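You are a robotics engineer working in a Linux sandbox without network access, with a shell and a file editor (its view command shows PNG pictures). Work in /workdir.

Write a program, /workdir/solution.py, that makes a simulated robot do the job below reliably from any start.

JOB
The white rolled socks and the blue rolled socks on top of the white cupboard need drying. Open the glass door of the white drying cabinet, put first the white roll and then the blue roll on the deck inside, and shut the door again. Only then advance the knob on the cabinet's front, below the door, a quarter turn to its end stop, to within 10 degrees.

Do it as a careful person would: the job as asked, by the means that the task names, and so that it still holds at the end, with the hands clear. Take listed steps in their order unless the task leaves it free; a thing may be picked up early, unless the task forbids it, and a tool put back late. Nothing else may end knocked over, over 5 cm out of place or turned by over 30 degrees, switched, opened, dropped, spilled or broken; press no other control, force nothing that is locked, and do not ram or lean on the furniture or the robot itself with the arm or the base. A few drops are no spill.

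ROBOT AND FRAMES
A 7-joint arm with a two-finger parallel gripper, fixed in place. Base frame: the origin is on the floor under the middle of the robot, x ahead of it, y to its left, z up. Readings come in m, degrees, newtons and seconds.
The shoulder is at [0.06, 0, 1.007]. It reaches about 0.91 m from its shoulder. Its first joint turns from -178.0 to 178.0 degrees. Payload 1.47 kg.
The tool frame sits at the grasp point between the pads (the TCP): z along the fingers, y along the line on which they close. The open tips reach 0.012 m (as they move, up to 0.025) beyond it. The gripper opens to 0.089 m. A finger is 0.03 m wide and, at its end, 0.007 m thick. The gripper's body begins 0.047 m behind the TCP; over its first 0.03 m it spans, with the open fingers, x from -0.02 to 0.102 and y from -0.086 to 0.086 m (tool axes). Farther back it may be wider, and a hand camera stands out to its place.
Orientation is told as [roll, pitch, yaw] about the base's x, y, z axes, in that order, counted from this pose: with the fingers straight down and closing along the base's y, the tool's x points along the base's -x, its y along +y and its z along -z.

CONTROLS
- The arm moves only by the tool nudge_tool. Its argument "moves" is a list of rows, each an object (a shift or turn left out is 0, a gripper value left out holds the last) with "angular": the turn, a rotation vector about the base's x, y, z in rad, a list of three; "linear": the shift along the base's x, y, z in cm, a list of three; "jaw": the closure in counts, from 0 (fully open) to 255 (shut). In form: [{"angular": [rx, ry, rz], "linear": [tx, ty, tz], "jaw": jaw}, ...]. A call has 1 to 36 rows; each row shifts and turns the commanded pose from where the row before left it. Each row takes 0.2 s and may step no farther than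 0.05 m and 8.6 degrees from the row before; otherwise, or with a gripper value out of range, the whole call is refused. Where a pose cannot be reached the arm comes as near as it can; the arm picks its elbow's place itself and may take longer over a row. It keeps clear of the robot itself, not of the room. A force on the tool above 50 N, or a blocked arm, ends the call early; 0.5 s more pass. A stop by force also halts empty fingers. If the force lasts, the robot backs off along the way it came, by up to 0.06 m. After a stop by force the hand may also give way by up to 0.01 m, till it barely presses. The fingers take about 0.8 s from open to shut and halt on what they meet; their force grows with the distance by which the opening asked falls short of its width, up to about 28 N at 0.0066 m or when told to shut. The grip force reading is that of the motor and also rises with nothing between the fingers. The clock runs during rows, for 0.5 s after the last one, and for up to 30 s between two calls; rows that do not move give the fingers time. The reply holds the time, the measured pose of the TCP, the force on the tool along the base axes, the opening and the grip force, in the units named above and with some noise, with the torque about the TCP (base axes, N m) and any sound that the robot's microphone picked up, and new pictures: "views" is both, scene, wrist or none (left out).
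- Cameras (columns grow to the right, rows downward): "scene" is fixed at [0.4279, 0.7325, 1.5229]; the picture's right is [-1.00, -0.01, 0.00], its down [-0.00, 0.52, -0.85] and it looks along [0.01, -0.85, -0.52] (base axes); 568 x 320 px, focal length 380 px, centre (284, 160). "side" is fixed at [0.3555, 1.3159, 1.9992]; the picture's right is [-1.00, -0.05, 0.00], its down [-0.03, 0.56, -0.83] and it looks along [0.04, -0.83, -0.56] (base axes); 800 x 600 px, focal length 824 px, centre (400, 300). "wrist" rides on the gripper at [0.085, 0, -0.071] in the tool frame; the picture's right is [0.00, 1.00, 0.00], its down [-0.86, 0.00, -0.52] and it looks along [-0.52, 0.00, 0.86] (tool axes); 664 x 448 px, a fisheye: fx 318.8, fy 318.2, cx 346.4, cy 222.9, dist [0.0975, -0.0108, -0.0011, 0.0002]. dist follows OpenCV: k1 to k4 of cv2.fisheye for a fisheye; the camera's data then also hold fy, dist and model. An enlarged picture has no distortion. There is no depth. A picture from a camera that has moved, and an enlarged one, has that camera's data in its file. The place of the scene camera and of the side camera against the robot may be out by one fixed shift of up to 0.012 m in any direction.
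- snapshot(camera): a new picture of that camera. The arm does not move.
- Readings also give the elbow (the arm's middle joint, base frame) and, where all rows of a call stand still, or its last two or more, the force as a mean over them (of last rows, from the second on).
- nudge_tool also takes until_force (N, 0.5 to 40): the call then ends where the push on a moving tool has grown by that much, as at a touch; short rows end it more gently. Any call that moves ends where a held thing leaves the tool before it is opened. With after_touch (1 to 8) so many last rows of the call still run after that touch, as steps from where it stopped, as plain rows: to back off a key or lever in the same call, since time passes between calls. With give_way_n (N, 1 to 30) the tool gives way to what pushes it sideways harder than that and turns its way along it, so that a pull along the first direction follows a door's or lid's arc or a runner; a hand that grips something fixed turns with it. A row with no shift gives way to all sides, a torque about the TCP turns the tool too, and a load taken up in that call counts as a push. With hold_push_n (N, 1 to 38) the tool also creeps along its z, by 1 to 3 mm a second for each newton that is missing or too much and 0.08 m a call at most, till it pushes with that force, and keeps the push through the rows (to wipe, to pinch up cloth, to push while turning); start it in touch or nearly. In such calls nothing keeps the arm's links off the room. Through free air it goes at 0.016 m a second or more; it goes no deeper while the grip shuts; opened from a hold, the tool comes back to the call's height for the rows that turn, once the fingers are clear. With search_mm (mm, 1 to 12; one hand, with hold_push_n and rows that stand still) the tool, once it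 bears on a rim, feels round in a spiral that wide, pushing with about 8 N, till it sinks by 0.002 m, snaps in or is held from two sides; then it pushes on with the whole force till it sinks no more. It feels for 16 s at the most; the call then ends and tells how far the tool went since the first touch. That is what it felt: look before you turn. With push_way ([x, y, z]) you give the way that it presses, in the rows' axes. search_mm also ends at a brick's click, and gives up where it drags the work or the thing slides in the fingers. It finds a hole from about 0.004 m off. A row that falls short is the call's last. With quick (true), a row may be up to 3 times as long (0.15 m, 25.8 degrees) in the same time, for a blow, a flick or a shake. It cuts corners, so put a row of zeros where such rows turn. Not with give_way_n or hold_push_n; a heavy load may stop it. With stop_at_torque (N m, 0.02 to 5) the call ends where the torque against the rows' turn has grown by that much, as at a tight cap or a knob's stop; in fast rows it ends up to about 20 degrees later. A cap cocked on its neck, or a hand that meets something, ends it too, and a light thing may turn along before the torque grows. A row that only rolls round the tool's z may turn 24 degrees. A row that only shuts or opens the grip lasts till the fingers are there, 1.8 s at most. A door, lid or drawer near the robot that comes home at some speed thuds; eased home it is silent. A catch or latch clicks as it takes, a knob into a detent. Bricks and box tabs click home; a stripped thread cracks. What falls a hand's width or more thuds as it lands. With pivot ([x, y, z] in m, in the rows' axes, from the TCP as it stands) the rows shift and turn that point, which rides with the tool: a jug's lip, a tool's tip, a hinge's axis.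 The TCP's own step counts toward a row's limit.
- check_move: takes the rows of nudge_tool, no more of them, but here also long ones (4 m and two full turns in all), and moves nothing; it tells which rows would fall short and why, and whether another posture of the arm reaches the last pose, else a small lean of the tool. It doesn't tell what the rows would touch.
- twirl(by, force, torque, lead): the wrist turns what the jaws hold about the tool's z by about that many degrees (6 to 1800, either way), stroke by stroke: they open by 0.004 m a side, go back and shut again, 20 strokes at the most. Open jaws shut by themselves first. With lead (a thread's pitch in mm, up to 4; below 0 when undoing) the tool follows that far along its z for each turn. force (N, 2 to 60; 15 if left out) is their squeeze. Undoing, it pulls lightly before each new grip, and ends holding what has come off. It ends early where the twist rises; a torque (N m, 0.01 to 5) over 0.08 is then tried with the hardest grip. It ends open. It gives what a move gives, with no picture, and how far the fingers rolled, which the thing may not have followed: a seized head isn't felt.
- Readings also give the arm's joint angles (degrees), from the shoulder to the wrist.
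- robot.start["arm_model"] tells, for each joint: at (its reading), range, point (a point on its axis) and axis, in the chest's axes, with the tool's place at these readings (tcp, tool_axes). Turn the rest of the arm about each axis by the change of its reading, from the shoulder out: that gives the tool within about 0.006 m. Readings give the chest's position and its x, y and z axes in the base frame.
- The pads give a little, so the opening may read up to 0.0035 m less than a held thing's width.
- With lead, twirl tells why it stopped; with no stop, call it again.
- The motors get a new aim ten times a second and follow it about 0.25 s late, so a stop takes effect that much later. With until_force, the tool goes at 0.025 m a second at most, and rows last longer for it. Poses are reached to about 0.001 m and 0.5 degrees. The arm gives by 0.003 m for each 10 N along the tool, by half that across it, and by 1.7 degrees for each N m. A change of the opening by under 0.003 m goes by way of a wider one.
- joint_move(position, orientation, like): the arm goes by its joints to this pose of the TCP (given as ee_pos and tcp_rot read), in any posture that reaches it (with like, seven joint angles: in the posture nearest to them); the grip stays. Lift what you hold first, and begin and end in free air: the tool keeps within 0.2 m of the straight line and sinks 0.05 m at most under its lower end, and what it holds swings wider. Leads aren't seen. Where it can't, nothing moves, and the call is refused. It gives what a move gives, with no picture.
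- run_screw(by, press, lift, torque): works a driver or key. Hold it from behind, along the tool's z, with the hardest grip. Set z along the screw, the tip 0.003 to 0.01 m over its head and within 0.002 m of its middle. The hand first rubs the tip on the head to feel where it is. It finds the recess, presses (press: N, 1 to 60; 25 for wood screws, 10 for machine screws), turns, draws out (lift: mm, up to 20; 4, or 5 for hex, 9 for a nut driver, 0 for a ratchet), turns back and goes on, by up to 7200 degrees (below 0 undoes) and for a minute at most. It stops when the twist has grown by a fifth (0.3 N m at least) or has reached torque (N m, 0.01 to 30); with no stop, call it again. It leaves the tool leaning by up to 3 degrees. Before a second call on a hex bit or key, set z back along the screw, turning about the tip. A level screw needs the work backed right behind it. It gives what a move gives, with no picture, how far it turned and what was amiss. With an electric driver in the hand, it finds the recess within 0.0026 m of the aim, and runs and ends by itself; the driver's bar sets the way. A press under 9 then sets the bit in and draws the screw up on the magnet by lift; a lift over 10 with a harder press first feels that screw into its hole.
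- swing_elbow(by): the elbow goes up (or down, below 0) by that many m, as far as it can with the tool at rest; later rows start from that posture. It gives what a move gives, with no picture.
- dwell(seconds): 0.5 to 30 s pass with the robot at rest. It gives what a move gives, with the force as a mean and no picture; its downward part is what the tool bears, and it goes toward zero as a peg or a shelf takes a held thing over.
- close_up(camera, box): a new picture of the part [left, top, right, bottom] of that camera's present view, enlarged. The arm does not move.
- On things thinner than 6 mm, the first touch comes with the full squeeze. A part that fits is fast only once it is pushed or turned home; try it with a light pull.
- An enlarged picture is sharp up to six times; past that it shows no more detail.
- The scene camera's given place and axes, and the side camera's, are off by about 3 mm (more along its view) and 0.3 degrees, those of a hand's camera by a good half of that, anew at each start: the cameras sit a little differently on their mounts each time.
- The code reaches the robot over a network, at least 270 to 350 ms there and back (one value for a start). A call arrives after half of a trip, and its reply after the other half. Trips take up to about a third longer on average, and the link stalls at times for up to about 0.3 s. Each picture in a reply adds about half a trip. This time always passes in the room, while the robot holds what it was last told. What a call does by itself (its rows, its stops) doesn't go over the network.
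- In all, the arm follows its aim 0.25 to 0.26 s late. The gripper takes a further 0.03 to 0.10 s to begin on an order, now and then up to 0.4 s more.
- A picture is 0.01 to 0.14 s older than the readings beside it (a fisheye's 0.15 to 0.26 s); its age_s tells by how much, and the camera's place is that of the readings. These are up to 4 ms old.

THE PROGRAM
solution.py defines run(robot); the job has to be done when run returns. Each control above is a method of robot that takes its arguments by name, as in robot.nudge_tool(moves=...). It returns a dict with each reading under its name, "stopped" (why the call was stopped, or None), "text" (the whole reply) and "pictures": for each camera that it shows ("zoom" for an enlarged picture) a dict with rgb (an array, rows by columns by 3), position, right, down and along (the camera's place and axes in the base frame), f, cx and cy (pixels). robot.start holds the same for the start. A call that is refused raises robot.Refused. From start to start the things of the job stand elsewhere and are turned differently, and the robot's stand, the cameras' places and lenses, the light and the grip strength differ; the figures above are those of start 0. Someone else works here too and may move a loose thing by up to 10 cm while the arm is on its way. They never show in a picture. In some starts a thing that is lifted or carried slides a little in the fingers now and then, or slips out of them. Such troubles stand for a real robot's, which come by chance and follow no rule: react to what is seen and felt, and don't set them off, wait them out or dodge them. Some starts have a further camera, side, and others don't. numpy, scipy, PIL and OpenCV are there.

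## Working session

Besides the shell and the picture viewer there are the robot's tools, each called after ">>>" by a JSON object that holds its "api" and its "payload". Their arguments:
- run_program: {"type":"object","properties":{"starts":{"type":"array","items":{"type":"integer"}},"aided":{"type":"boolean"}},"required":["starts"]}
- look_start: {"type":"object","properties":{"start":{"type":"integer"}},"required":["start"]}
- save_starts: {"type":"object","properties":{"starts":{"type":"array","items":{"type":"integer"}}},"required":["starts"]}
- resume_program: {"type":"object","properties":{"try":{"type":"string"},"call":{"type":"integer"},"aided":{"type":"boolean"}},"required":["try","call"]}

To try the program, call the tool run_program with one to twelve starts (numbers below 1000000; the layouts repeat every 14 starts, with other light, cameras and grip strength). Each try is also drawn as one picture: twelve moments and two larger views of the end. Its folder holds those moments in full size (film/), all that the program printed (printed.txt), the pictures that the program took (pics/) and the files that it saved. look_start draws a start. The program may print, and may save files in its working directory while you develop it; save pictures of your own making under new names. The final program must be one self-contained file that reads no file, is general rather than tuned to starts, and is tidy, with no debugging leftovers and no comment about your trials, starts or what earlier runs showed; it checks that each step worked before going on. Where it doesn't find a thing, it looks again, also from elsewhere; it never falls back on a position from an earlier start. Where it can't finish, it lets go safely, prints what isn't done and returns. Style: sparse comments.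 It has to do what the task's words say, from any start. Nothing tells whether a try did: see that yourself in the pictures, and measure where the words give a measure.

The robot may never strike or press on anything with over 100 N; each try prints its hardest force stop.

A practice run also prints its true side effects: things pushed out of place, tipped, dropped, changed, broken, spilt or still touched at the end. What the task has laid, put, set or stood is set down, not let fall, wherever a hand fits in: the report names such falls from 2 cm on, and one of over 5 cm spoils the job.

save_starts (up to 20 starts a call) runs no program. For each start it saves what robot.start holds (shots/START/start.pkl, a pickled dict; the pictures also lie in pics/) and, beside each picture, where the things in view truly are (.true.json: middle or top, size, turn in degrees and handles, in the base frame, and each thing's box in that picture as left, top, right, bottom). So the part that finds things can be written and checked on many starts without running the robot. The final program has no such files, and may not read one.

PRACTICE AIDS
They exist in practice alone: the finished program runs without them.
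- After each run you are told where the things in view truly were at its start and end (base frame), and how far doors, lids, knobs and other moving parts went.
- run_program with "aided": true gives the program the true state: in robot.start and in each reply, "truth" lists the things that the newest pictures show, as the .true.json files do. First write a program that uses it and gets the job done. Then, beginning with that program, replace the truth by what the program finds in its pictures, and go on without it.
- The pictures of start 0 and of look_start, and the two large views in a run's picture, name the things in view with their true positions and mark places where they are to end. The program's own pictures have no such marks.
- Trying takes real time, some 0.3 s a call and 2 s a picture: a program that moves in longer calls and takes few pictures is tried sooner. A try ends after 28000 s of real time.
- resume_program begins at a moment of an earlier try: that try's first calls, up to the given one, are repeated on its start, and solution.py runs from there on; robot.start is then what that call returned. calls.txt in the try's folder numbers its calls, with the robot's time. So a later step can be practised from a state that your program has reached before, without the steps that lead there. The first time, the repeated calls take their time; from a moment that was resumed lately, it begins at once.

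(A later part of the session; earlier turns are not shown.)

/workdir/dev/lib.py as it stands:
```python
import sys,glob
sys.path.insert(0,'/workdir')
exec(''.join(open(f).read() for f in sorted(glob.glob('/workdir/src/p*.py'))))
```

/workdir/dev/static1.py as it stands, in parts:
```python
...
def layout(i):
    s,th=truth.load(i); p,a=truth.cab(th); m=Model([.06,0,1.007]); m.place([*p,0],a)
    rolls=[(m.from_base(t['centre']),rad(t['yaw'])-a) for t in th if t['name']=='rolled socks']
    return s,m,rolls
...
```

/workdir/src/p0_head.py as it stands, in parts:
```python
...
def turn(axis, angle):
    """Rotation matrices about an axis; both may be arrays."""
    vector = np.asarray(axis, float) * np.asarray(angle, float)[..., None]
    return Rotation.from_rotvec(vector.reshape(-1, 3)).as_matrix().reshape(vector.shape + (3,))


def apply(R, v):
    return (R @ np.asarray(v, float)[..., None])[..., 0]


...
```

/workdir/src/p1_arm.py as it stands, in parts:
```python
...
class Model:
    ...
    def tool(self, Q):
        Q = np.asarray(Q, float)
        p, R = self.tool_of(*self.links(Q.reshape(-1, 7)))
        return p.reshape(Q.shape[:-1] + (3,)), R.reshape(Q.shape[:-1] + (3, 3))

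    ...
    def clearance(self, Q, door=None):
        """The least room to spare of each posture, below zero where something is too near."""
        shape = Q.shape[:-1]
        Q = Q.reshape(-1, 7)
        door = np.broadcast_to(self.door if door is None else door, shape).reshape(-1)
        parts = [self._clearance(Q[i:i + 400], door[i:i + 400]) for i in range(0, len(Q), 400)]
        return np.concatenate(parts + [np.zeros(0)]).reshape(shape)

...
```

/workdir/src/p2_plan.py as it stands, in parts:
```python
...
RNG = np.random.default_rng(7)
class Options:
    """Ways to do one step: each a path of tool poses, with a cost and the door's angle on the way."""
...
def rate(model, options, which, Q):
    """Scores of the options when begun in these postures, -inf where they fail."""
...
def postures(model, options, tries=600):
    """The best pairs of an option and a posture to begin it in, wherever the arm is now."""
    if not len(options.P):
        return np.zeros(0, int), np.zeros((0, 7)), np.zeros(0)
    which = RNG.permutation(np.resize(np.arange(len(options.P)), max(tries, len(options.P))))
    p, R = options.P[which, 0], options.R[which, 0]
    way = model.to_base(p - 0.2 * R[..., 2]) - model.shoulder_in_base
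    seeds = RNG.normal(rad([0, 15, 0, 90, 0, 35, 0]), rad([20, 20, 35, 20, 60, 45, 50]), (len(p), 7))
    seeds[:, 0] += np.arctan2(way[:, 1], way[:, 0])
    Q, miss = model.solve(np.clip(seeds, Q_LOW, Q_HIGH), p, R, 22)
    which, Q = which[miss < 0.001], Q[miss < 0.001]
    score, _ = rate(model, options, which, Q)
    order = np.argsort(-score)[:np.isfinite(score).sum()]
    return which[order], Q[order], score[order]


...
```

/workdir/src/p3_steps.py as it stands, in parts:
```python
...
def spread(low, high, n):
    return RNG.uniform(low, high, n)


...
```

```bash
cd /workdir; timeout 100 python truth.py; cat dev/cam0.py dev/kin0.py; cat solution.py | head -80
```

```text
     0 L 0 yaw   0 sh [-0.534  0.2  ] S cam [0.43 0.73 1.52] | [0.009 0.328] ax   43 d 0.585 | [0.063 0.198] ax  -45 d 0.623
    14 L 0 yaw   0 sh [-0.534  0.2  ] S cam [0.33 0.56 1.73] | [0.009 0.328] ax   43 d 0.585 | [0.063 0.198] ax  -45 d 0.623
     1 L 1 yaw  45 sh [-0.752  0.158] S cam [0.03 0.7  1.76] | [0.063 0.243] ax   45 d 0.838 | [0.262 0.234] ax   -5 d 1.032
    15 L 1 yaw  45 sh [-0.752  0.158] S cam [0.17 0.73 1.83] | [0.063 0.243] ax   45 d 0.838 | [0.263 0.235] ax   -5 d 1.033
    29 L 1 yaw  45 sh [-0.752  0.158] S cam [-0.06  0.84  1.62] | [0.063 0.243] ax   45 d 0.838 | [0.263 0.235] ax   -5 d 1.033
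    43 L 1 yaw  45 sh [-0.752  0.158] S cam [-0.06  0.81  1.57] | [0.063 0.243] ax   45 d 0.838 | [0.263 0.235] ax   -5 d 1.033
     2 L 2 yaw  45 sh [-0.552  0.157] S cam [-0.39  0.96  1.67] | [0.025 0.134] ax  -69 d 0.603 | [0.156 0.217] ax   85 d 0.732
    16 L 2 yaw  45 sh [-0.552  0.157] S cam [-0.18  0.64  1.59] | [0.025 0.134] ax  -69 d 0.603 | [0.156 0.217] ax   85 d 0.732
     3 L 3 yaw   0 sh [-0.584  0.2  ] S cam [0.45 0.68 1.56] | [0.013 0.301] ax   77 d 0.631 | [0.01  0.132] ax   82 d 0.624
    17 L 3 yaw   0 sh [-0.584  0.2  ] S cam [0.46 0.96 1.78] | [0.013 0.301] ax   77 d 0.631 | [0.01  0.132] ax   82 d 0.624
     4 L 4 yaw  90 sh [-0.494  0.34 ] S cam [-0.24  0.47  1.65] | [0.007 0.1  ] ax   68 d 0.583 | [0.161 0.076] ax  -37 d 0.728
    18 L 4 yaw  90 sh [-0.494  0.34 ] S cam [ 0.5  -0.2   1.75] | [0.007 0.1  ] ax   68 d 0.583 | [0.161 0.076] ax  -37 d 0.728
123456 L 4 yaw  90 sh [-0.494  0.34 ] S cam [-0.33  0.46  1.52] | [0.007 0.1  ] ax   68 d 0.583 | [0.161 0.076] ax  -37 d 0.728
     5 L 5 yaw   0 sh [-0.534  0.2  ] S cam [0.49 0.9  1.79] | [0.103 0.067] ax   -1 d 0.674 | [0.019 0.236] ax   82 d 0.582
    19 L 5 yaw   0 sh [-0.534  0.2  ] S cam [0.57 0.42 1.8 ] | [0.103 0.067] ax   -1 d 0.674 | [0.019 0.236] ax   82 d 0.582
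     6 L 6 yaw  45 sh [-0.702  0.207] S cam [-0.05  0.75  1.62] | [0.188 0.086] ax   50 d 0.916 | [-0.001  0.285] ax  -86 d 0.728
    20 L 6 yaw  45 sh [-0.702  0.207] S cam [ 0.27 -0.46  1.6 ] | [0.188 0.086] ax   50 d 0.916 | [-0.001  0.285] ax  -86 d 0.728
     7 L 7 yaw  90 sh [-0.444  0.29 ] S cam [-0.52  0.44  1.57] | [0.167 0.228] ax   -3 d 0.639 | [0.111 0.331] ax   80 d 0.584
    21 L 7 yaw  90 sh [-0.444  0.29 ] S cam [ 0.34 -0.6   1.97] | [0.167 0.228] ax   -3 d 0.639 | [0.111 0.331] ax   80 d 0.584
  1001 L 7 yaw  90 sh [-0.444  0.29 ] S cam [ 0.61 -0.21  1.8 ] | [0.167 0.228] ax   -3 d 0.639 | [0.111 0.331] ax   80 d 0.584
 50001 L 7 yaw  90 sh [-0.444  0.29 ] S cam [ 0.47 -0.51  1.54] | [0.167 0.228] ax   -3 d 0.639 | [0.111 0.331] ax   80 d 0.584
999999 L 7 yaw  90 sh [-0.444  0.29 ] S cam [ 0.61 -0.84  2.27] | [0.167 0.228] ax   -3 d 0.639 | [0.111 0.331] ax   80 d 0.584
     8 L 8 yaw   0 sh [-0.584  0.25 ] S cam [0.57 0.56 1.63] | [0.155 0.109] ax  -19 d 0.773 | [0.035 0.238] ax   19 d 0.644
    22 L 8 yaw   0 sh [-0.584  0.25 ] S cam [0.25 0.69 1.93] | [0.155 0.109] ax  -19 d 0.773 | [0.035 0.238] ax   19 d 0.644
     9 L 9 yaw  45 sh [-0.702  0.207] S cam [0.24 0.8  1.77] | [0.059 0.219] ax   53 d 0.782 | [0.214 0.173] ax   -3 d 0.933
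    23 L 9 yaw  45 sh [-0.702  0.207] S cam [0.03 0.79 1.63] | [0.059 0.219] ax   53 d 0.782 | [0.214 0.173] ax   -3 d 0.933
    10 L10 yaw  45 sh [-0.702  0.207] S cam [0.04 0.77 1.71] | [0.008 0.298] ax   60 d 0.738 | [0.211 0.192] ax   34 d 0.930
    24 L10 yaw  45 sh [-0.702  0.207] S cam [ 0.39 -0.36  1.78] | [0.008 0.298] ax   60 d 0.738 | [0.211 0.192] ax   34 d 0.930
    11 L11 yaw   0 sh [-0.534  0.25 ] S cam [0.53 0.58 1.68] | [0.035 0.341] ax    3 d 0.603 | [0.034 0.18 ] ax  -26 d 0.599
    25 L11 yaw   0 sh [-0.534  0.25 ] S cam [0.37 0.63 2.1 ] | [0.035 0.341] ax    3 d 0.603 | [0.034 0.18 ] ax  -26 d 0.599
    12 L12 yaw  45 sh [-0.351  0.357] S cam [ 0.08 -0.54  1.77] | [0.082 0.255] ax  -34 d 0.479 | [0.155 0.059] ax    5 d 0.614
    26 L12 yaw  45 sh [-0.351  0.357] S cam [-0.2  -0.99  1.67] | [0.082 0.255] ax  -34 d 0.479 | [0.155 0.059] ax    5 d 0.614
    13 L13 yaw  45 sh [-0.701  0.208] S cam [ 0.42 -0.26  1.86] | [0.106 0.301] ax   77 d 0.832 | [0.217 0.155] ax   15 d 0.937
    27 L13 yaw  45 sh [-0.702  0.207] S cam [-0.33  0.84  1.84] | [0.105 0.301] ax   77 d 0.832 | [0.216 0.156] ax   16 d 0.937
import numpy as np, cv2, pickle, json
from PIL import Image
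def loadpic(path):
    d=json.load(open(path+'.json')); d={k:(np.array(v) if isinstance(v,list) else v) for k,v in d.items()}
    d['rgb']=np.array(Image.open(path+'.png').convert('RGB')); return d
def project(c,P):
    d=(np.asarray(P,float)-c['position'])@np.array([c['right'],c['down'],c['along']]).T
    x,y,z=d[...,0],d[...,1],d[...,2]
    if c.get('model')=='fisheye':
        r=np.hypot(x,y)+1e-12; t=np.arctan2(r,z); k=c['dist']; t2=t*t
        s=t*(1+t2*(k[0]+t2*(k[1]+t2*(k[2]+t2*k[3]))))/r
        return np.stack([c['cx']+c['f']*x*s,c['cy']+c['fy']*y*s],-1)
    z=np.maximum(z,1e-6)
    return np.stack([c['cx']+c['f']*x/z,c['cy']+c['f']*y/z],-1)
def rectify(c,o,ex,ey,xr,yr,res,grid=0.02):
    xs=np.arange(xr[0],xr[1],res*np.sign(xr[1]-xr[0])); ys=np.arange(yr[0],yr[1],res*np.sign(yr[1]-yr[0]))
    P=np.array(o)+xs[None,:,None]*np.array(ex)+ys[:,None,None]*np.array(ey)
    uv=(project(c,P)-0.5).astype(np.float32)
    im=cv2.remap(c['rgb'],uv[...,0],uv[...,1],cv2.INTER_CUBIC)
    if grid:
        for g in np.arange(-2,2,grid):
            i=(g-xs[0])/(xs[1]-xs[0]); j=(g-ys[0])/(ys[1]-ys[0])
            if 0<=i<len(xs):
                i=int(round(i)); im[::6,min(i,len(xs)-1)]=(255,255,0); cv2.putText(im,f'{g*100:.0f}',(i+1,10),0,.35,(255,0,255),1)
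            if 0<=j<len(ys):
                j=int(round(j)); im[min(j,len(ys)-1),::6]=(255,255,0); cv2.putText(im,f'{g*100:.0f}',(0,j-1),0,.35,(255,0,255),1)
    return im
def show(ims,name='/workdir/t.png',cols=None):
    cols=cols or len(ims); h=max(i.shape[0] for i in ims); w=max(i.shape[1] for i in ims)
    M=np.zeros((h*((len(ims)+cols-1)//cols),w*cols,3),np.uint8)
    for k,im in enumerate(ims):
        if im.ndim==2: im=np.dstack([im]*3)
        M[(k//cols)*h:(k//cols)*h+im.shape[0],(k%cols)*w:(k%cols)*w+im.shape[1]]=im
    Image.fromarray(M).save(name)
import numpy as np, pickle
from scipy.spatial.transform import Rotation as Rot
R0=np.diag([-1.,1,-1])
def unit(v):
    v=np.asarray(v,float); return v/np.linalg.norm(v)
def rpy2R(r): return Rot.from_euler('xyz',r,degrees=True).as_matrix()@R0
def R2rpy(R):
    import warnings
    with warnings.catch_warnings():
        warnings.simplefilter('ignore')
        return Rot.from_matrix(R@R0).as_euler('xyz',degrees=True)
class Arm:
    def __init__(s,start):
        m=start['arm_model']; c=np.array([0,0,round(start['chest position'][2],3)])
        s.at=np.radians(m['at']); s.lim=np.radians(m['range'])
        s.pt=np.array(m['point'])+c; s.ax=np.array([unit(a) for a in m['axis']])
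        s.tcp=np.array(m['tcp'])+c; s.Rt=Rot.from_matrix(np.array(m['tool_axes']).T).as_matrix()
    def fk(s,q):
        R=np.eye(3); t=np.zeros(3); P=[];A=[]
        for i in range(7):
            P.append(R@s.pt[i]+t); A.append(R@s.ax[i])
            Ri=Rot.from_rotvec(s.ax[i]*(q[i]-s.at[i])).as_matrix()
            t=t+R@(s.pt[i]-Ri@s.pt[i]); R=R@Ri
        return R@s.tcp+t,R@s.Rt,np.array(P),np.array(A)
    def ik(s,p,R,q,n=200):
        q=q.copy()
        for _ in range(n):
            t,Rc,P,A=s.fk(q)
            e=np.r_[p-t,0.3*Rot.from_matrix(R@Rc.T).as_rotvec()]
            if np.linalg.norm(e)<1e-5: return q
            J=np.r_[np.cross(A,t-P).T,0.3*A.T]
            d=J.T@np.linalg.solve(J@J.T+1e-4*np.eye(6),e)
            d*=min(1,0.15/abs(d).max())
            q=np.clip(q+d,s.lim[:,0],s.lim[:,1])
        return None
def toolR(az,down,roll=0):
    az,down=np.radians(az),np.radians(down)
    z=np.array([np.cos(az)*np.cos(down),np.sin(az)*np.cos(down),-np.sin(down)])
    y=np.array([np.sin(az),-np.cos(az),0]); x=np.cross(y,z)
    return np.c_[x,y,z]@Rot.from_rotvec([0,0,np.radians(roll)]).as_matrix()
import numpy as np, pickle
from scipy.spatial.transform import Rotation as Rot
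R0=np.diag([-1.,1,-1])
def unit(v):
    v=np.asarray(v,float); return v/np.linalg.norm(v)
def rpy2R(r): return Rot.from_euler('xyz',r,degrees=True).as_matrix()@R0
def R2rpy(R):
    import warnings
    with warnings.catch_warnings():
        warnings.simplefilter('ignore')
        return Rot.from_matrix(R@R0).as_euler('xyz',degrees=True)
class Arm:
    def __init__(s,start):
        m=start['arm_model']; c=np.array([0,0,round(start['chest position'][2],3)])
        s.at=np.radians(m['at']); s.lim=np.radians(m['range'])
        s.pt=np.array(m['point'])+c; s.ax=np.array([unit(a) for a in m['axis']])
        s.tcp=np.array(m['tcp'])+c; s.Rt=Rot.from_matrix(np.array(m['tool_axes']).T).as_matrix()
    def fk(s,q):
        R=np.eye(3); t=np.zeros(3); P=[];A=[]
        for i in range(7):
            P.append(R@s.pt[i]+t); A.append(R@s.ax[i])
            Ri=Rot.from_rotvec(s.ax[i]*(q[i]-s.at[i])).as_matrix()
            t=t+R@(s.pt[i]-Ri@s.pt[i]); R=R@Ri
        return R@s.tcp+t,R@s.Rt,np.array(P),np.array(A)
    def ik(s,p,R,q,n=200):
        q=q.copy()
        for _ in range(n):
            t,Rc,P,A=s.fk(q)
            e=np.r_[p-t,0.3*Rot.from_matrix(R@Rc.T).as_rotvec()]
            if np.linalg.norm(e)<1e-5: return q
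            J=np.r_[np.cross(A,t-P).T,0.3*A.T]
            d=J.T@np.linalg.solve(J@J.T+1e-4*np.eye(6),e)
            d*=min(1,0.15/abs(d).max())
            q=np.clip(q+d,s.lim[:,0],s.lim[:,1])
        return None
def toolR(az,down,roll=0):
    az,down=np.radians(az),np.radians(down)
    z=np.array([np.cos(az)*np.cos(down),np.sin(az)*np.cos(down),-np.sin(down)])
    y=np.array([np.sin(az),-np.cos(az),0]); x=np.cross(y,z)
    return np.c_[x,y,z]@Rot.from_rotvec([0,0,np.radians(roll)]).as_matrix()
import threading, os, sys, time
def watchdog(seconds):
    def bite():
        import traceback
        for f in sys._current_frames().values(): print(''.join(traceback.format_stack(f)[-4:]))
        print('WATCHDOG',flush=True); os._exit(3)
    t=threading.Timer(seconds,bite); t.daemon=True; t.start(); return t

def clear(a,q):
    t,R,P,A=a.fk(q)
    pts=np.array([P[2],P[3],(P[3]+P[4])/2,P[4],P[6],t,t+R@[.085,0,-.07]])
    if (pts[:,1]<-.43).any() or (pts[:,1]>.4).any() or (pts[:,0]>.75).any() or (pts[:,2]<.93).any() or (pts[:,2]>1.56).any(): return False
    if ((pts[:,0]>.42)&(pts[:,2]<1.24)&(pts[:,1]<-.05)).any(): return False
    if (np.hypot(pts[:,0]+.15,pts[:,1]-.17)<.2).any(): return False
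    if (np.hypot(pts[3:,0]-.06,pts[3:,1])<.2).any() or (pts[3:,0]<.05).any(): return False
    return True
def run(robot):
    wd=watchdog(600); t0=time.time()
    a=Arm(robot.start); rng=np.random.default_rng(2)
    q=np.radians(robot.start['joint angles']); out=[]; jlog=[]; nlog=[]
    home=np.radians([0,-20,0,100,0,90,0.])
    for n in range(70):
        if time.time()-t0>450: break
        for k in range(1500):
            qn=q+rng.normal(0,1,7)*np.radians([35,25,45,25,60,45,70])*rng.uniform(.2,1)
            if (qn<a.lim[:,0]+.1).any() or (qn>a.lim[:,1]-.1).any() or qn[3]<.5 or qn[3]>2.6: continue
            if clear(a,qn) and all(clear(a,q+(qn-q)*s) for s in np.linspace(0.3,1,8)): break
        else: qn=home
        t,R,_,_=a.fk(qn)
        try:
            r=robot.joint_move(position=list(t),orientation=list(R2rpy(R)),like=list(np.degrees(qn)))
        except robot.Refused as e:
            print('refused',np.degrees(q).round(0),np.degrees(qn).round(0),e); continue
        jlog.append((q,qn,np.radians(r['joint angles'])))
        q=np.radians(r['joint angles']); print(n,np.degrees(qn).round(0),np.degrees(q-qn).round(1),r['stopped'],r['time'],round(time.time()-t0))
        if n%2==0:
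            r2=robot.nudge_tool(moves=[{'jaw':0}],views='scene'); r=robot.snapshot(camera='side')
            out.append((r2['joint angles'],r['pictures']['side'],r2['pictures']['scene'])); q=np.radians(r2['joint angles'])
        else:
            for k in range(200):
```

View /workdir/start0/pics/000_side.png

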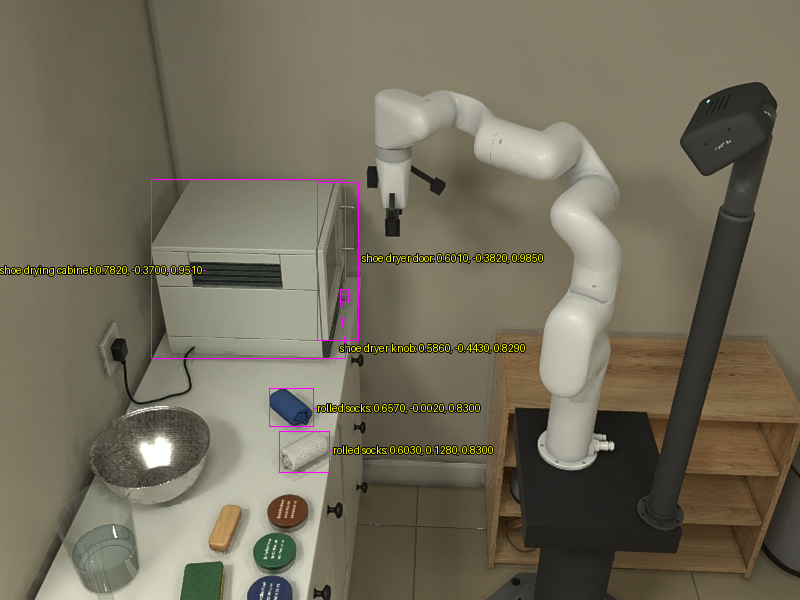

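```bash
cd /workdir/dev; cat > door1.py <<'EOF'
from static1 import *
import sys
def door_options2(start,end,n=800):
    angles = np.linspace(start, end, int(abs(end - start) / rad(5)) + 2)
    angles = np.r_[[start] * DOOR_LEAD, angles, [end] * DOOR_LEAD]
    s=angles/max(start,end)
    l0,l1=spread(rad(-55),rad(-10),n),spread(rad(-55),rad(55),n)
    d0=spread(0,rad(60),n); d1=d0+spread(-1,1,n)*rad(DD)
    lean=l0[:,None]+(l1-l0)[:,None]*s; down=d0[:,None]+(d1-d0)[:,None]*s
    R=aim(lean-angles,down)
    back = np.r_[np.linspace(1, 0, DOOR_LEAD + 1)[:-1], np.zeros(len(angles) - 2 * DOOR_LEAD), np.linspace(0, 1, DOOR_LEAD + 1)[1:]]
    P = apply(turn(UP, -angles), HANDLE) - R[..., 2] * (0.007 + 0.065 * back)[:, None]
    return Options(P,R,np.zeros(n),angles,l0=l0,l1=l1,d0=d0,d1=d1)
for i in (0,2,4,7,12,9):
    s,m,rolls=layout(i); m.rolls=dict(enumerate(rolls)); m=m.but(width=.04)
    for DD in (0,35):
      for d in (100,):
        o=door_options2(0,rad(d),2000); w,Q,sc=postures(m,o,2000)
        print('L',i,'DD',DD,d,len(w))
        for k in range(min(4,len(w))):
            _,path=rate(m,o,w[k:k+1],Q[k:k+1])
            print('    ',round(sc[k]*1000),{a:round(np.degrees(b[w[k]])) for a,b in o.facts.items()},np.degrees(Q[k]).round(),np.degrees(path[0,-1]).round(),m.clearance(path,o.door).min().round(3))
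EOF
timeout 500 python door1.py
```

```text
L 0 DD 0 100 58
     -6 {'l0': -49, 'l1': -47, 'd0': 46, 'd1': 46} [-89.  17.  45. 108. -39.  19.  33.] [-71. -25.  63. 120. -10. 102. 131.] 0.001
     -7 {'l0': -43, 'l1': -43, 'd0': 44, 'd1': 44} [-81.  14.  35. 113. -18.  11.  10.] [-34. -12.  36. 121. -20. 106. 143.] 0.001
     -8 {'l0': -40, 'l1': -45, 'd0': 47, 'd1': 47} [-69.  13.  24. 109.  -0.  16.  -7.] [-26. -12.  26. 120. -19. 105. 144.] 0.001
     -8 {'l0': -55, 'l1': -32, 'd0': 33, 'd1': 33} [-52.  12.   2. 111. -86.   4.  89.] [-30.  -7.  42. 123. -28. 109. 144.] 0.001
L 0 DD 35 100 37
     -9 {'l0': -18, 'l1': -33, 'd0': 47, 'd1': 44} [-99.  24.  53. 102.  11.  27. -44.] [-91. -79.  64. 126.  18. 100.  81.] 0.002
     -9 {'l0': -54, 'l1': 20, 'd0': 27, 'd1': 42} [-25.  16. -12. 124.  35. -25. -21.] [  2. -18.  28. 141. 142. -76. -56.] 0.001
     -10 {'l0': -54, 'l1': -46, 'd0': 26, 'd1': 22} [ -31.   13.  -18.  107. -137.    5.  144.] [  6.  11.   3. 110. -27. 121. 156.] 0.001
     -10 {'l0': -52, 'l1': 9, 'd0': 27, 'd1': 41} [-37.  15.   0. 124.  32. -26. -23.] [ -3.  -8.  32. 135. 142. -82. -46.] 0.001
L 2 DD 0 100 44
     -8 {'l0': -50, 'l1': -22, 'd0': 45, 'd1': 45} [-17.   9.  20. 114. -33.  14.  35.] [  7. -24.  50. 127. -16.  98. 128.] 0.001
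     -8 {'l0': -44, 'l1': -35, 'd0': 43, 'd1': 43} [-28.  10.  30. 118. -27.   8.  24.] [ 10. -10.  46. 119. -20. 107. 144.] 0.001
     -8 {'l0': -46, 'l1': -34, 'd0': 32, 'd1': 32} [  18.   12.  -25.  108. -113.   -7.  115.] [ 39.   2.  24. 115. -26. 115. 153.] 0.001
     -8 {'l0': -46, 'l1': -36, 'd0': 44, 'd1': 44} [ -7.   8.   9. 117. -17.   9.  18.] [ 38.  -8.  20. 118. -21. 108. 148.] 0.001
L 2 DD 35 100 25
     -5 {'l0': -16, 'l1': 21, 'd0': 38, 'd1': 41} [ 13.  11. -18. 110.  71.  30. -87.] [ 31. -13.  49. 135. 145. -77. -53.] 0.005
     -7 {'l0': -50, 'l1': -34, 'd0': 34, 'd1': 47} [ 24.  10. -29. 115. -81.  -3.  85.] [ 51. -10.   8. 120. -22. 107. 147.] 0.001
     -7 {'l0': -47, 'l1': -35, 'd0': 48, 'd1': 47} [-12.  10.  15. 112. -18.  17.  20.] [ 14. -14.  41. 120. -17. 104. 141.] 0.001
     -7 {'l0': -53, 'l1': -30, 'd0': 33, 'd1': 40} [-18.   9.  18. 114. -92.   8.  94.] [ -4. -14.  61. 120. -19. 105. 139.] 0.001
L 4 DD 0 100 47
     0 {'l0': -12, 'l1': 6, 'd0': 40, 'd1': 40} [ 28.  39.  -9.  67.  58.  56. -82.] [ 50. -24.  36. 144. 137. -61. -70.] 0.008
     -3 {'l0': -24, 'l1': 7, 'd0': 40, 'd1': 40} [ 52.  37. -37.  78.  74.  50. -80.] [ 89. -21.   4. 147. 128. -70. -59.] 0.004
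     -4 {'l0': -20, 'l1': 16, 'd0': 40, 'd1': 40} [ 31.  34.  -8.  76.  58.  45. -79.] [ 59. -33.  27. 150. 137. -56. -78.] 0.006
     -5 {'l0': -53, 'l1': -54, 'd0': 39, 'd1': 39} [  2.  32.  36.  94. -50.  12.  34.] [ 42.  -4.  30. 119. -33. 104. 138.] 0.0
L 4 DD 35 100 31
     -7 {'l0': -28, 'l1': 10, 'd0': 25, 'd1': 47} [   7.   30.   28.   92.   78.   20. -104.] [ 39. -31.  34. 140. 150. -55. -94.] 0.002
     -8 {'l0': -49, 'l1': -11, 'd0': 14, 'd1': 47} [ 20.  35.  12. 109. -13. -40.   1.] [ 73.  -9.   9. 130. 138. -75. -60.] 0.001
     -8 {'l0': -49, 'l1': -2, 'd0': 35, 'd1': 41} [ 43.  26.  -6.  96.  55.   5. -55.] [ 94. -13.  -4. 139. 130. -75. -54.] 0.001
     -8 {'l0': -43, 'l1': -3, 'd0': 30, 'd1': 34} [ -1.  33.  39. 103. -10.  -7. -14.] [ 60.  -9.  33. 143. 129. -74. -47.] 0.001
L 7 DD 0 100 13
     -9 {'l0': -52, 'l1': -52, 'd0': 42, 'd1': 42} [ -3.  17.  37. 111. -21.   8.   9.] [ 56. -21.  18. 132. -27. 102. 136.] 0.001
     -11 {'l0': -35, 'l1': -54, 'd0': 36, 'd1': 36} [  18.   32.   -1.   76. -125.  -37.  108.] [ 37. -17.  38. 130. -26. 104. 137.] 0.0
     -11 {'l0': -51, 'l1': -24, 'd0': 37, 'd1': 37} [ 41.  14.  -3. 112.  53.   1. -53.] [ 79.  -3.  14. 135. 141. -87. -37.] 0.001
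     -12 {'l0': -46, 'l1': -33, 'd0': 47, 'd1': 47} [ 14.  16.  20. 106.  11.  17. -21.] [ 53. -39.  23. 144. -25.  91. 116.] 0.001
L 7 DD 35 100 13
     -10 {'l0': -44, 'l1': -18, 'd0': 11, 'd1': 38} [ 21.  29.   2. 122. -29. -53.  13.] [ 67.  -9.  27. 139. 141. -83. -43.] 0.003
     -11 {'l0': -50, 'l1': -11, 'd0': 12, 'd1': 42} [ 26.  27.   2. 125. -16. -51.   7.] [ 65. -18.  28. 142. 143. -77. -54.] 0.002
     -12 {'l0': -54, 'l1': -18, 'd0': 33, 'd1': 35} [ 19.  15.  19. 119.  25. -10. -28.] [ 74.  -6.  23. 140. 139. -85. -37.] 0.001
     -14 {'l0': -26, 'l1': 19, 'd0': 19, 'd1': 48} [  39.   18.  -18.  110.  108.   44. -124.] [  58.  -50.   21.  150.  155.  -61. -105.] 0.0
L 12 DD 0 100 24
     -8 {'l0': -30, 'l1': -33, 'd0': 40, 'd1': 40} [-49.  23.  24.  95.  46.  34. -77.] [-37. -24.  52. 140. 146. -68. -66.] 0.003
     -10 {'l0': -47, 'l1': -50, 'd0': 9, 'd1': 9} [ -8.  42. -36. 110. -38. -66.  39.] [ 52.  27. -29. 134. 136. -87. -25.] 0.002
     -11 {'l0': -53, 'l1': -42, 'd0': 11, 'd1': 11} [  4.  42. -46. 115. -31. -63.  42.] [ 81.  31. -55. 139. 139. -76. -33.] 0.002
     -12 {'l0': -49, 'l1': -48, 'd0': 22, 'd1': 22} [-29.  27.  -9. 109. -58. -39.  42.] [ 46.  12. -23. 136. 134. -87. -29.] 0.001
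L 12 DD 35 100 14
     -7 {'l0': -18, 'l1': -38, 'd0': 34, 'd1': 45} [-27.  28. -10.  86.  69.  57. -98.] [  1. -14.  15. 136. 140. -77. -55.] 0.002
     -10 {'l0': -49, 'l1': -40, 'd0': 10, 'd1': 3} [  2.  46. -48. 110. -36. -68.  47.] [ 72.  33. -41. 142. 136. -79. -23.] 0.002
     -12 {'l0': -12, 'l1': -42, 'd0': 37, 'd1': 43} [ 99. -79. -83.  77. -47.  57. -44.] [ 13. -43.   4. 150. -40.  93. 117.] 0.001
     -12 {'l0': -47, 'l1': -47, 'd0': 13, 'd1': 42} [-46.  32.  12. 114. -44. -46.  18.] [  8.  -5.   9. 132. 139. -83. -45.] 0.001
L 9 DD 0 100 276
     2 {'l0': -17, 'l1': -2, 'd0': 40, 'd1': 40} [-32.  52.  54.  73. -29.  26. -15.] [ 45.   1.  15. 114. -43.  93. 127.] 0.006
     1 {'l0': -10, 'l1': -5, 'd0': 44, 'd1': 44} [-27.  54.  52.  62. -20.  38. -28.] [ 26.   1.  32. 112. -40.  93. 126.] 0.008
     1 {'l0': -22, 'l1': -4, 'd0': 43, 'd1': 43} [-24.  45.  41.  72. -20.  26. -12.] [ 43.  -0.  16. 114. -41.  92. 125.] 0.005
     1 {'l0': -16, 'l1': -15, 'd0': 44, 'd1': 44} [-22.  46.  38.  68.  -7.  30. -27.] [ 67.   8. -11. 104. -35.  98. 130.] 0.007
L 9 DD 35 100 160
     -1 {'l0': -15, 'l1': -1, 'd0': 30, 'd1': 45} [-44.  67.  73.  79. -62.  19.  -3.] [-23. -16.  75. 118. -28.  81. 113.] 0.006
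     -1 {'l0': -19, 'l1': -22, 'd0': 45, 'd1': 33} [-25.  48.  45.  68. -21.  32. -16.] [ 59.  19.  -1.  93. -39. 110. 136.] 0.005
     -1 {'l0': -30, 'l1': 4, 'd0': 38, 'd1': 38} [-27.  45.  44.  79. -44.  17.  15.] [ 28.  -3.  33. 120. -45.  89. 125.] 0.003
     -1 {'l0': -33, 'l1': 24, 'd0': 3, 'd1': 25} [ 22.  55. -31.  91. -12. -53.  32.] [ 97.  19. -26. 121. 122. -74. -45.] 0.005
```

```bash
cd /workdir; ls runs/003_start0/pics/ | tr '\n' ' '; python -c "
from PIL import Image
a=[Image.open(f'runs/003_start0/pics/{n}.png') for n in ('007_wrist','012_wrist','017_wrist','019_zoom')]
print([i.size for i in a])
M=Image.new('RGB',(1400,1000))
for k,i in enumerate(a): M.paste(i,((k%2)*700,(k//2)*460))
M.save('t.png')"
```

```text
000_scene.json 000_scene.png 000_side.json 000_side.png 000_wrist.json 000_wrist.png 007_scene.json 007_scene.png 007_wrist.json 007_wrist.png 008_side.json 008_side.png 012_scene.json 012_scene.png 012_wrist.json 012_wrist.png 013_side.json 013_side.png 017_scene.json 017_scene.png 017_wrist.json 017_wrist.png 018_side.json 018_side.png 019_zoom.json 019_zoom.png 020_zoom.json 020_zoom.png [(664, 448), (664, 448), (664, 448), (664, 664)]
```

View /workdir/t.png

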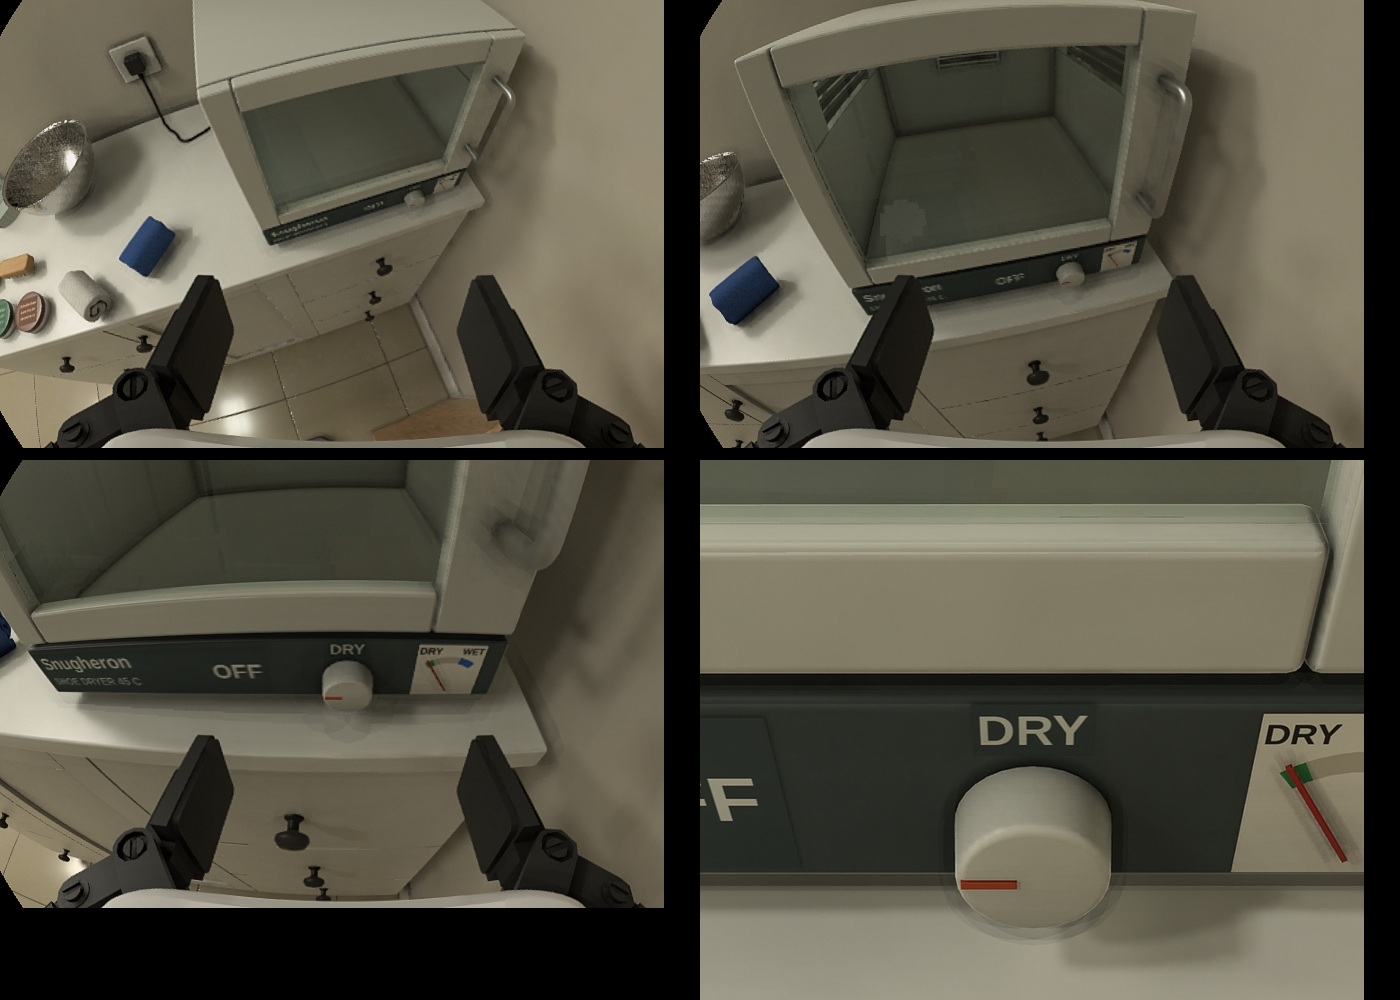

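```bash
cd /workdir/dev; cat > door1.py <<'EOF'
from static1 import *
import sys
print(layout(0)[0]['arm_model']['range'])
def door_options2(start,end,n,roll,pitch):
    angles = np.linspace(start, end, int(abs(end - start) / rad(5)) + 2)
    angles = np.r_[[start] * DOOR_LEAD, angles, [end] * DOOR_LEAD]
    s=angles/max(start,end)
    l0,l1=spread(rad(-50),rad(10),n),spread(rad(-45),rad(50),n)
    d0=spread(*rad(pitch),n)
    lean=l0[:,None]+(l1-l0)[:,None]*s
    R=aim(lean-angles,d0[:,None],roll)
    back = np.r_[np.linspace(1, 0, DOOR_LEAD + 1)[:-1], np.zeros(len(angles) - 2 * DOOR_LEAD), np.linspace(0, 1, DOOR_LEAD + 1)[1:]]
    h=np.interp(d0,rad([30,60,80]),[0,.03,.04])
    P = apply(turn(UP, -angles), HANDLE) +h[:,None,None]*UP- R[..., 2] * (0.007 + 0.065 * back)[:, None]
    return Options(P,R,np.zeros(n),angles,l0=l0,l1=l1,d0=d0)
for i in (0,2,4,7,12,9,1):
    s,m,rolls=layout(i); m.rolls=dict(enumerate(rolls)); m=m.but(width=.04)
    for roll,pitch in ((np.pi,(45,80)),):
      for d in (104,):
        o=door_options2(0,rad(d),1500,roll,pitch); w,Q,sc=postures(m,o,1500)
        print('L',i,'roll',roll,d,len(w))
        for k in range(min(4,len(w))):
            _,path=rate(m,o,w[k:k+1],Q[k:k+1])
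            print('    ',round(sc[k]*1000),{a:round(np.degrees(b[w[k]])) for a,b in o.facts.items()},np.degrees(Q[k]).round(),np.degrees(path[0,-1]).round(),m.clearance(path,o.door).min().round(3))
EOF
timeout 500 python door1.py
```

```text
[[-175.0, 175.0], [-116.0, 118.0], [-175.0, 175.0], [-3.0, 181.0], [-175.0, 175.0], [-95.0, 178.0], [-175.0, 175.0]]
L 0 roll 3.141592653589793 104 9
     -9 {'l0': -41, 'l1': 13, 'd0': 50} [  68.  -55.  -87.   98.  -77.   54. -144.] [ 17. -42.   7. 143. -32.  95. -66.] 0.001
     -11 {'l0': -42, 'l1': -38, 'd0': 54} [  73.  -65.  -79.   92.  -83.   69. -146.] [ 41. -19. -31. 118. -24. 112. -25.] 0.002
     -13 {'l0': -46, 'l1': -43, 'd0': 57} [-102.   66.  103.   88.  -86.   76. -142.] [-132.   22.  142.  116.  -24.  113.  -20.] 0.001
     -15 {'l0': -42, 'l1': 45, 'd0': 60} [  79.  -46.  -96.   84.  -58.   62. -155.] [   9.  -67.    4.  152.  -25.   85. -109.] 0.002
L 2 roll 3.141592653589793 104 8
     -12 {'l0': -31, 'l1': -5, 'd0': 59} [ 122.  -60.  -81.   88.  -72.   71. -158.] [ 76. -29.  -8. 127. -26. 103. -47.] 0.004
     -14 {'l0': -34, 'l1': -32, 'd0': 56} [ -58.   71.  108.   93.  -86.   76. -151.] [-81.  19. 145. 116. -24. 112. -23.] 0.003
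     -14 {'l0': -33, 'l1': -12, 'd0': 58} [ 119.  -47.  -91.   91.  -58.   58. -159.] [ 61. -25.   3. 125. -22. 102. -46.] 0.003
     -18 {'l0': -34, 'l1': 6, 'd0': 55} [ -56.   82.  116.   95.  -97.   85. -151.] [-71.  36. 154. 131. -37. 111. -40.] 0.003
L 4 roll 3.141592653589793 104 0
L 7 roll 3.141592653589793 104 0
L 12 roll 3.141592653589793 104 0
L 9 roll 3.141592653589793 104 10
     -10 {'l0': -46, 'l1': -24, 'd0': 45} [ -24.   52.   60.   66.  -72.   47. -137.] [-74. -31. 113.  90. -11. 101. -62.] 0.001
     -11 {'l0': -45, 'l1': -32, 'd0': 46} [ -10.   41.   28.   68.  -40.   34. -150.] [ 31.  23.  29.  79. -34. 118. -34.] 0.001
     -11 {'l0': -44, 'l1': -10, 'd0': 45} [  -7.   39.   22.   69.  -33.   31. -154.] [ 31.   9.  30.  99. -38. 103. -48.] 0.001
     -13 {'l0': -42, 'l1': 21, 'd0': 46} [  -8.   40.   23.   68.  -30.   32. -159.] [ 14. -20.  42. 127. -32.  73. -77.] 0.001
L 1 roll 3.141592653589793 104 5
     -11 {'l0': -48, 'l1': -29, 'd0': 46} [   1.   45.   24.   58.  -44.   42. -140.] [ 43.  36.  24.  60. -37. 125. -35.] 0.001
     -12 {'l0': -40, 'l1': -2, 'd0': 46} [  -6.   45.   33.   62.  -44.   38. -149.] [ 27.  19.  45.  90. -45. 108. -47.] 0.001
     -14 {'l0': -41, 'l1': 3, 'd0': 46} [   8.   42.    8.   63.  -21.   33. -159.] [ 57.  11.   9.  96. -38.  99. -55.] 0.001
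     -14 {'l0': -39, 'l1': -38, 'd0': 45} [   1.   42.   18.   65.  -29.   32. -157.] [ 54.  43.   3.  46. -27. 130. -36.] 0.002
```

```bash
cd /workdir; python - <<'EOF'
import re
s=open('src/p2_plan.py').read()
s=s.replace("""    seeds = RNG.normal(rad([0, 15, 0, 90, 0, 35, 0]), rad([20, 20, 35, 20, 60, 45, 50]), (len(p), 7))
    seeds[:, 0] += np.arctan2(way[:, 1], way[:, 0])
""","""    seeds = RNG.normal(rad([0, 15, 0, 90, 0, 45, 0]), rad([20, 20, 35, 20, 60, 45, 0]), (len(p), 7))
    seeds[:, 0] += np.arctan2(way[:, 1], way[:, 0])
    rest = model.tool(seeds)[1].swapaxes(1, 2) @ R
    seeds[:, 6] = np.arctan2(rest[:, 1, 0] - rest[:, 0, 1], rest[:, 0, 0] + rest[:, 1, 1])
""")
open('src/p2_plan.py','w').write(s)
EOF
cd dev; cat > door1.py <<'EOF'
from static1 import *
import sys
def door_options2(start,end,n,roll,pitch):
    angles = np.linspace(start, end, int(abs(end - start) / rad(5)) + 2)
    angles = np.r_[[start] * DOOR_LEAD, angles, [end] * DOOR_LEAD]
    s=(angles-start)/(end-start)
    l0=spread(rad(-45),rad(45),n); l1=np.clip(l0+spread(0,1,n)*(end-start),rad(-45),rad(45))
    d0=spread(*rad(pitch),n)
    lean=l0[:,None]+(l1-l0)[:,None]*s
    R=aim(lean-angles,d0[:,None],roll)
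    back = np.r_[np.linspace(1, 0, DOOR_LEAD + 1)[:-1], np.zeros(len(angles) - 2 * DOOR_LEAD), np.linspace(0, 1, DOOR_LEAD + 1)[1:]]
    h=np.interp(d0,rad([30,60,80]),[0,.03,.04])
    P = apply(turn(UP, -angles), HANDLE) +h[:,None,None]*UP- R[..., 2] * (0.007 + 0.065 * back)[:, None]
    return Options(P,R,np.zeros(n),angles,l0=l0,l1=l1,d0=d0)
for i in (0,2,4,7,12,9,1):
    s,m,rolls=layout(i); m.rolls=dict(enumerate(rolls)); m=m.but(width=.04)
    for a,b in ((0,55),(0,70),(55,104),(70,104)):
      for roll,pitch in ((0,(5,55)),(np.pi,(35,80)),):
        if a==0 and roll: continue
        o=door_options2(rad(a),rad(b),800,roll,pitch); w,Q,sc=postures(m,o,800)
        print('L',i,'roll',round(roll),a,b,len(w),end='')
        for k in range(min(1,len(w))):
            _,path=rate(m,o,w[k:k+1],Q[k:k+1])
            print('    ',round(sc[k]*1000),{a:round(np.degrees(b[w[k]])) for a,b in o.facts.items()},np.degrees(Q[k]).round(),np.degrees(path[0,-1]).round(),m.clearance(path,o.door).min().round(3),end='')
        print()
EOF
timeout 500 python door1.py
```

```text
L 0 roll 0 0 55 60     0 {'l0': -33, 'l1': -28, 'd0': 38} [-43.  11.  -3. 112.  62.  12. -69.] [-26. -14.  11. 140. 116. -51. -71.] 0.002
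L 0 roll 0 0 70 15     -2 {'l0': -13, 'l1': -11, 'd0': 54} [-90.  26.  45.  88.   6.  44. -43.] [-88. -75.  38. 153.  31.  60.  10.] 0.006
L 0 roll 0 55 104 51     -1 {'l0': -12, 'l1': -6, 'd0': 47} [ -4. -57. -33. 154. -66.  55.  64.] [  1. -28.  17. 134. -27.  99. 126.] 0.008
L 0 roll 3 55 104 48     2 {'l0': -19, 'l1': 0, 'd0': 71} [  -2.  -34.  -35.  126.  -33.   70. -133.] [ -5. -42.   5. 134. -15.  93. -77.] 0.006
L 0 roll 0 70 104 85     0 {'l0': -13, 'l1': -4, 'd0': 48} [  2. -58. -15. 154. -55.  77.  86.] [  8. -29.  11. 134. -28.  99. 126.] 0.008
L 0 roll 3 70 104 100     6 {'l0': -9, 'l1': 12, 'd0': 66} [  -2.  -51.  -23.  140.  -39.   78. -114.] [  3. -46.   4. 138. -21.  92. -82.] 0.01
L 2 roll 0 0 55 61     1 {'l0': -12, 'l1': 11, 'd0': 52} [  8.  15. -15.  94.  38.  46. -59.] [ -7. -51.   1. 156.   8.  37. -12.] 0.007
L 2 roll 0 0 70 30     -1 {'l0': -27, 'l1': -21, 'd0': 38} [  7.   8.  -5. 114.  63.  15. -72.] [ 28. -12.  23. 138. 129. -70. -58.] 0.004
L 2 roll 0 55 104 64     0 {'l0': -13, 'l1': -2, 'd0': 47} [ 21. -51. -11. 157. -47.  45.  61.] [ 22. -33.  42. 131. -17.  95. 117.] 0.008
L 2 roll 3 55 104 125     6 {'l0': -11, 'l1': 4, 'd0': 68} [  23.  -36.  -16.  135.  -22.   62. -143.] [ 22. -44.  25. 132.  -5.  90. -85.] 0.01
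L 2 roll 0 70 104 148     2 {'l0': -8, 'l1': -7, 'd0': 48} [ 34. -59.  -0. 158. -42.  68.  78.] [ 30. -25.  34. 128. -20.  99. 126.] 0.009
L 2 roll 3 70 104 190     7 {'l0': -3, 'l1': 0, 'd0': 67} [  26.  -49.   -7.  143.  -24.   72. -126.] [ 24. -41.  25. 131.  -7.  92. -78.] 0.012
L 4 roll 0 0 55 215     6 {'l0': -5, 'l1': 3, 'd0': 43} [ 15.  48.  15.  50.  34.  63. -73.] [  4. -24.  16. 143.  56.  22. -62.] 0.01
L 4 roll 0 0 70 134     1 {'l0': -9, 'l1': 1, 'd0': 46} [ 19.  46.   9.  51.  34.  62. -68.] [  5. -46.  22. 158.  29.  24. -16.] 0.009
L 4 roll 0 55 104 59     1 {'l0': -6, 'l1': -3, 'd0': 46} [ 77. -38. -53. 141. -57.  27.  33.] [ 68. -45.  13. 149. -35.  81. 101.] 0.01
L 4 roll 3 55 104 100     0 {'l0': -38, 'l1': -21, 'd0': 66} [  44.  -10.  -13.  115.  -18.   56. -138.] [ 47. -37.  13. 132. -16.  85. -86.] 0.003
L 4 roll 0 70 104 128     3 {'l0': -7, 'l1': 3, 'd0': 48} [ 48. -44. -18. 153. -45.  34.  47.] [ 55. -54.  20. 153. -27.  73.  85.] 0.01
L 4 roll 3 70 104 168     6 {'l0': -17, 'l1': 2, 'd0': 68} [  61.  -28.  -25.  127.  -26.   62. -137.] [  61.  -46.    1.  139.  -20.   81. -104.] 0.008
L 7 roll 0 0 55 211     6 {'l0': -5, 'l1': 11, 'd0': 49} [ 21.  32.   0.  70.  41.  65. -78.] [ 13. -32.  -2. 145.  36.  38. -59.] 0.008
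L 7 roll 0 0 70 91     -1 {'l0': -16, 'l1': 15, 'd0': 53} [ 20.  26.   6.  78.  31.  55. -63.] [  5. -54.   6. 156.  27.  47. -38.] 0.006
L 7 roll 0 55 104 13     -3 {'l0': -11, 'l1': -3, 'd0': 53} [ 92. -68. -50. 142. -70.  66.  44.] [ 85. -57.   5. 149. -32.  97. 103.] 0.006
L 7 roll 3 55 104 48     -1 {'l0': -22, 'l1': -15, 'd0': 61} [  69.  -38.  -36.  135.  -40.   54. -142.] [ 60. -52.  12. 143. -20.  92. -84.] 0.006
L 7 roll 0 70 104 26     -2 {'l0': -21, 'l1': -20, 'd0': 54} [ 56. -53. -16. 151. -44.  59.  60.] [ 56. -49.  20. 143. -20.  92. 103.] 0.006
L 7 roll 3 70 104 108     4 {'l0': -11, 'l1': 4, 'd0': 66} [  73.  -52.  -31.  139.  -41.   72. -133.] [  70.  -62.    2.  146.  -22.   91. -101.] 0.01
L 12 roll 0 0 55 277     9 {'l0': -5, 'l1': 4, 'd0': 48} [-40.  43.  11.  53.  35.  73. -80.] [-52. -22.   3. 137.  46.  41. -72.] 0.01
L 12 roll 0 0 70 130     4 {'l0': -29, 'l1': 37, 'd0': 5} [ -75.   64.   48.   83. -105.  -39.   42.] [-131.   40.   48.  131. -116.  -64.   28.] 0.004
L 12 roll 0 55 104 3     -8 {'l0': -44, 'l1': -29, 'd0': 51} [  5. -30. -32. 138. -52.  41.  59.] [  2. -56.  10. 151. -31.  89.  97.] 0.001
L 12 roll 3 55 104 19     -6 {'l0': -42, 'l1': -40, 'd0': 59} [   1.  -24.  -29.  130.  -33.   47. -139.] [ -8. -49.   9. 142. -24.  90. -83.] 0.002
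L 12 roll 0 70 104 8     -5 {'l0': -19, 'l1': 6, 'd0': 48} [  25.  -34.  -33.  135.  124.  -50. -117.] [ 23. -49.   4. 151. 139. -72. -91.] 0.006
L 12 roll 3 70 104 31     -1 {'l0': 3, 'l1': 6, 'd0': 57} [ 31. -32. -52. 115. 150. -54.   9.] [ -3. -45.   5. 139. 155. -66.  60.] 0.011
L 9 roll 0 0 55 147     7 {'l0': -8, 'l1': -3, 'd0': 32} [-36.  53.  56.  77.  -3.  19. -47.] [ 14.  -5.  17. 139.  85. -35. -56.] 0.009
L 9 roll 0 0 70 80     7 {'l0': -7, 'l1': 0, 'd0': 25} [-45.  69.  74.  79. -36.  17. -33.] [ 31.   3.  19. 140.  94. -62. -42.] 0.01
L 9 roll 0 55 104 284     10 {'l0': -3, 'l1': 2, 'd0': 45} [ 47. -22. -35. 136. -62.  32.  68.] [ 63.   0.  -2. 110. -39.  94. 124.] 0.011
L 9 roll 3 55 104 265     10 {'l0': -3, 'l1': -2, 'd0': 38} [ 17. -19.  -9. 141. -71.  20. -99.] [ 38.   7.  27. 107. -44. 101. -49.] 0.011
L 9 roll 0 70 104 380     11 {'l0': 1, 'l1': 2, 'd0': 45} [ 62. -32. -30. 140. -65.  58.  89.] [ 75.  -1. -14. 111. -39.  94. 123.] 0.011
L 9 roll 3 70 104 387     12 {'l0': -2, 'l1': 2, 'd0': 51} [  24.  -24.    1.  136.  -40.   49. -107.] [ 31.  -4.  25. 110. -33.  91. -62.] 0.012
L 1 roll 0 0 55 136     6 {'l0': -4, 'l1': -3, 'd0': 28} [-36.  64.  68.  75. -30.  18. -32.] [ 71.   5. -29. 133.  87. -44. -50.] 0.01
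L 1 roll 0 0 70 64     7 {'l0': -4, 'l1': 8, 'd0': 25} [-36.  63.  66.  79. -17.  12. -44.] [ 17.   7.  41. 138.  91. -65. -41.] 0.01
L 1 roll 0 55 104 359     11 {'l0': -1, 'l1': 1, 'd0': 43} [ 19. -15.  -1. 135. -53.  27.  71.] [ 41.  16.  29.  93. -43. 104. 130.] 0.012
L 1 roll 3 55 104 322     10 {'l0': -6, 'l1': -4, 'd0': 65} [  20.   -5.   -2.  111.  -17.   54. -138.] [ 35.   6.  21.  93. -24.  95. -60.] 0.012
L 1 roll 0 70 104 408     12 {'l0': 0, 'l1': 0, 'd0': 44} [ 44. -19.  -6. 134. -55.  54.  93.] [ 57.  14.   9.  93. -39. 101. 127.] 0.012
L 1 roll 3 70 104 464     12 {'l0': 0, 'l1': 2, 'd0': 54} [  23.  -17.    9.  128.  -35.   53. -106.] [ 34.   9.  29.  95. -35.  97. -57.] 0.012
```

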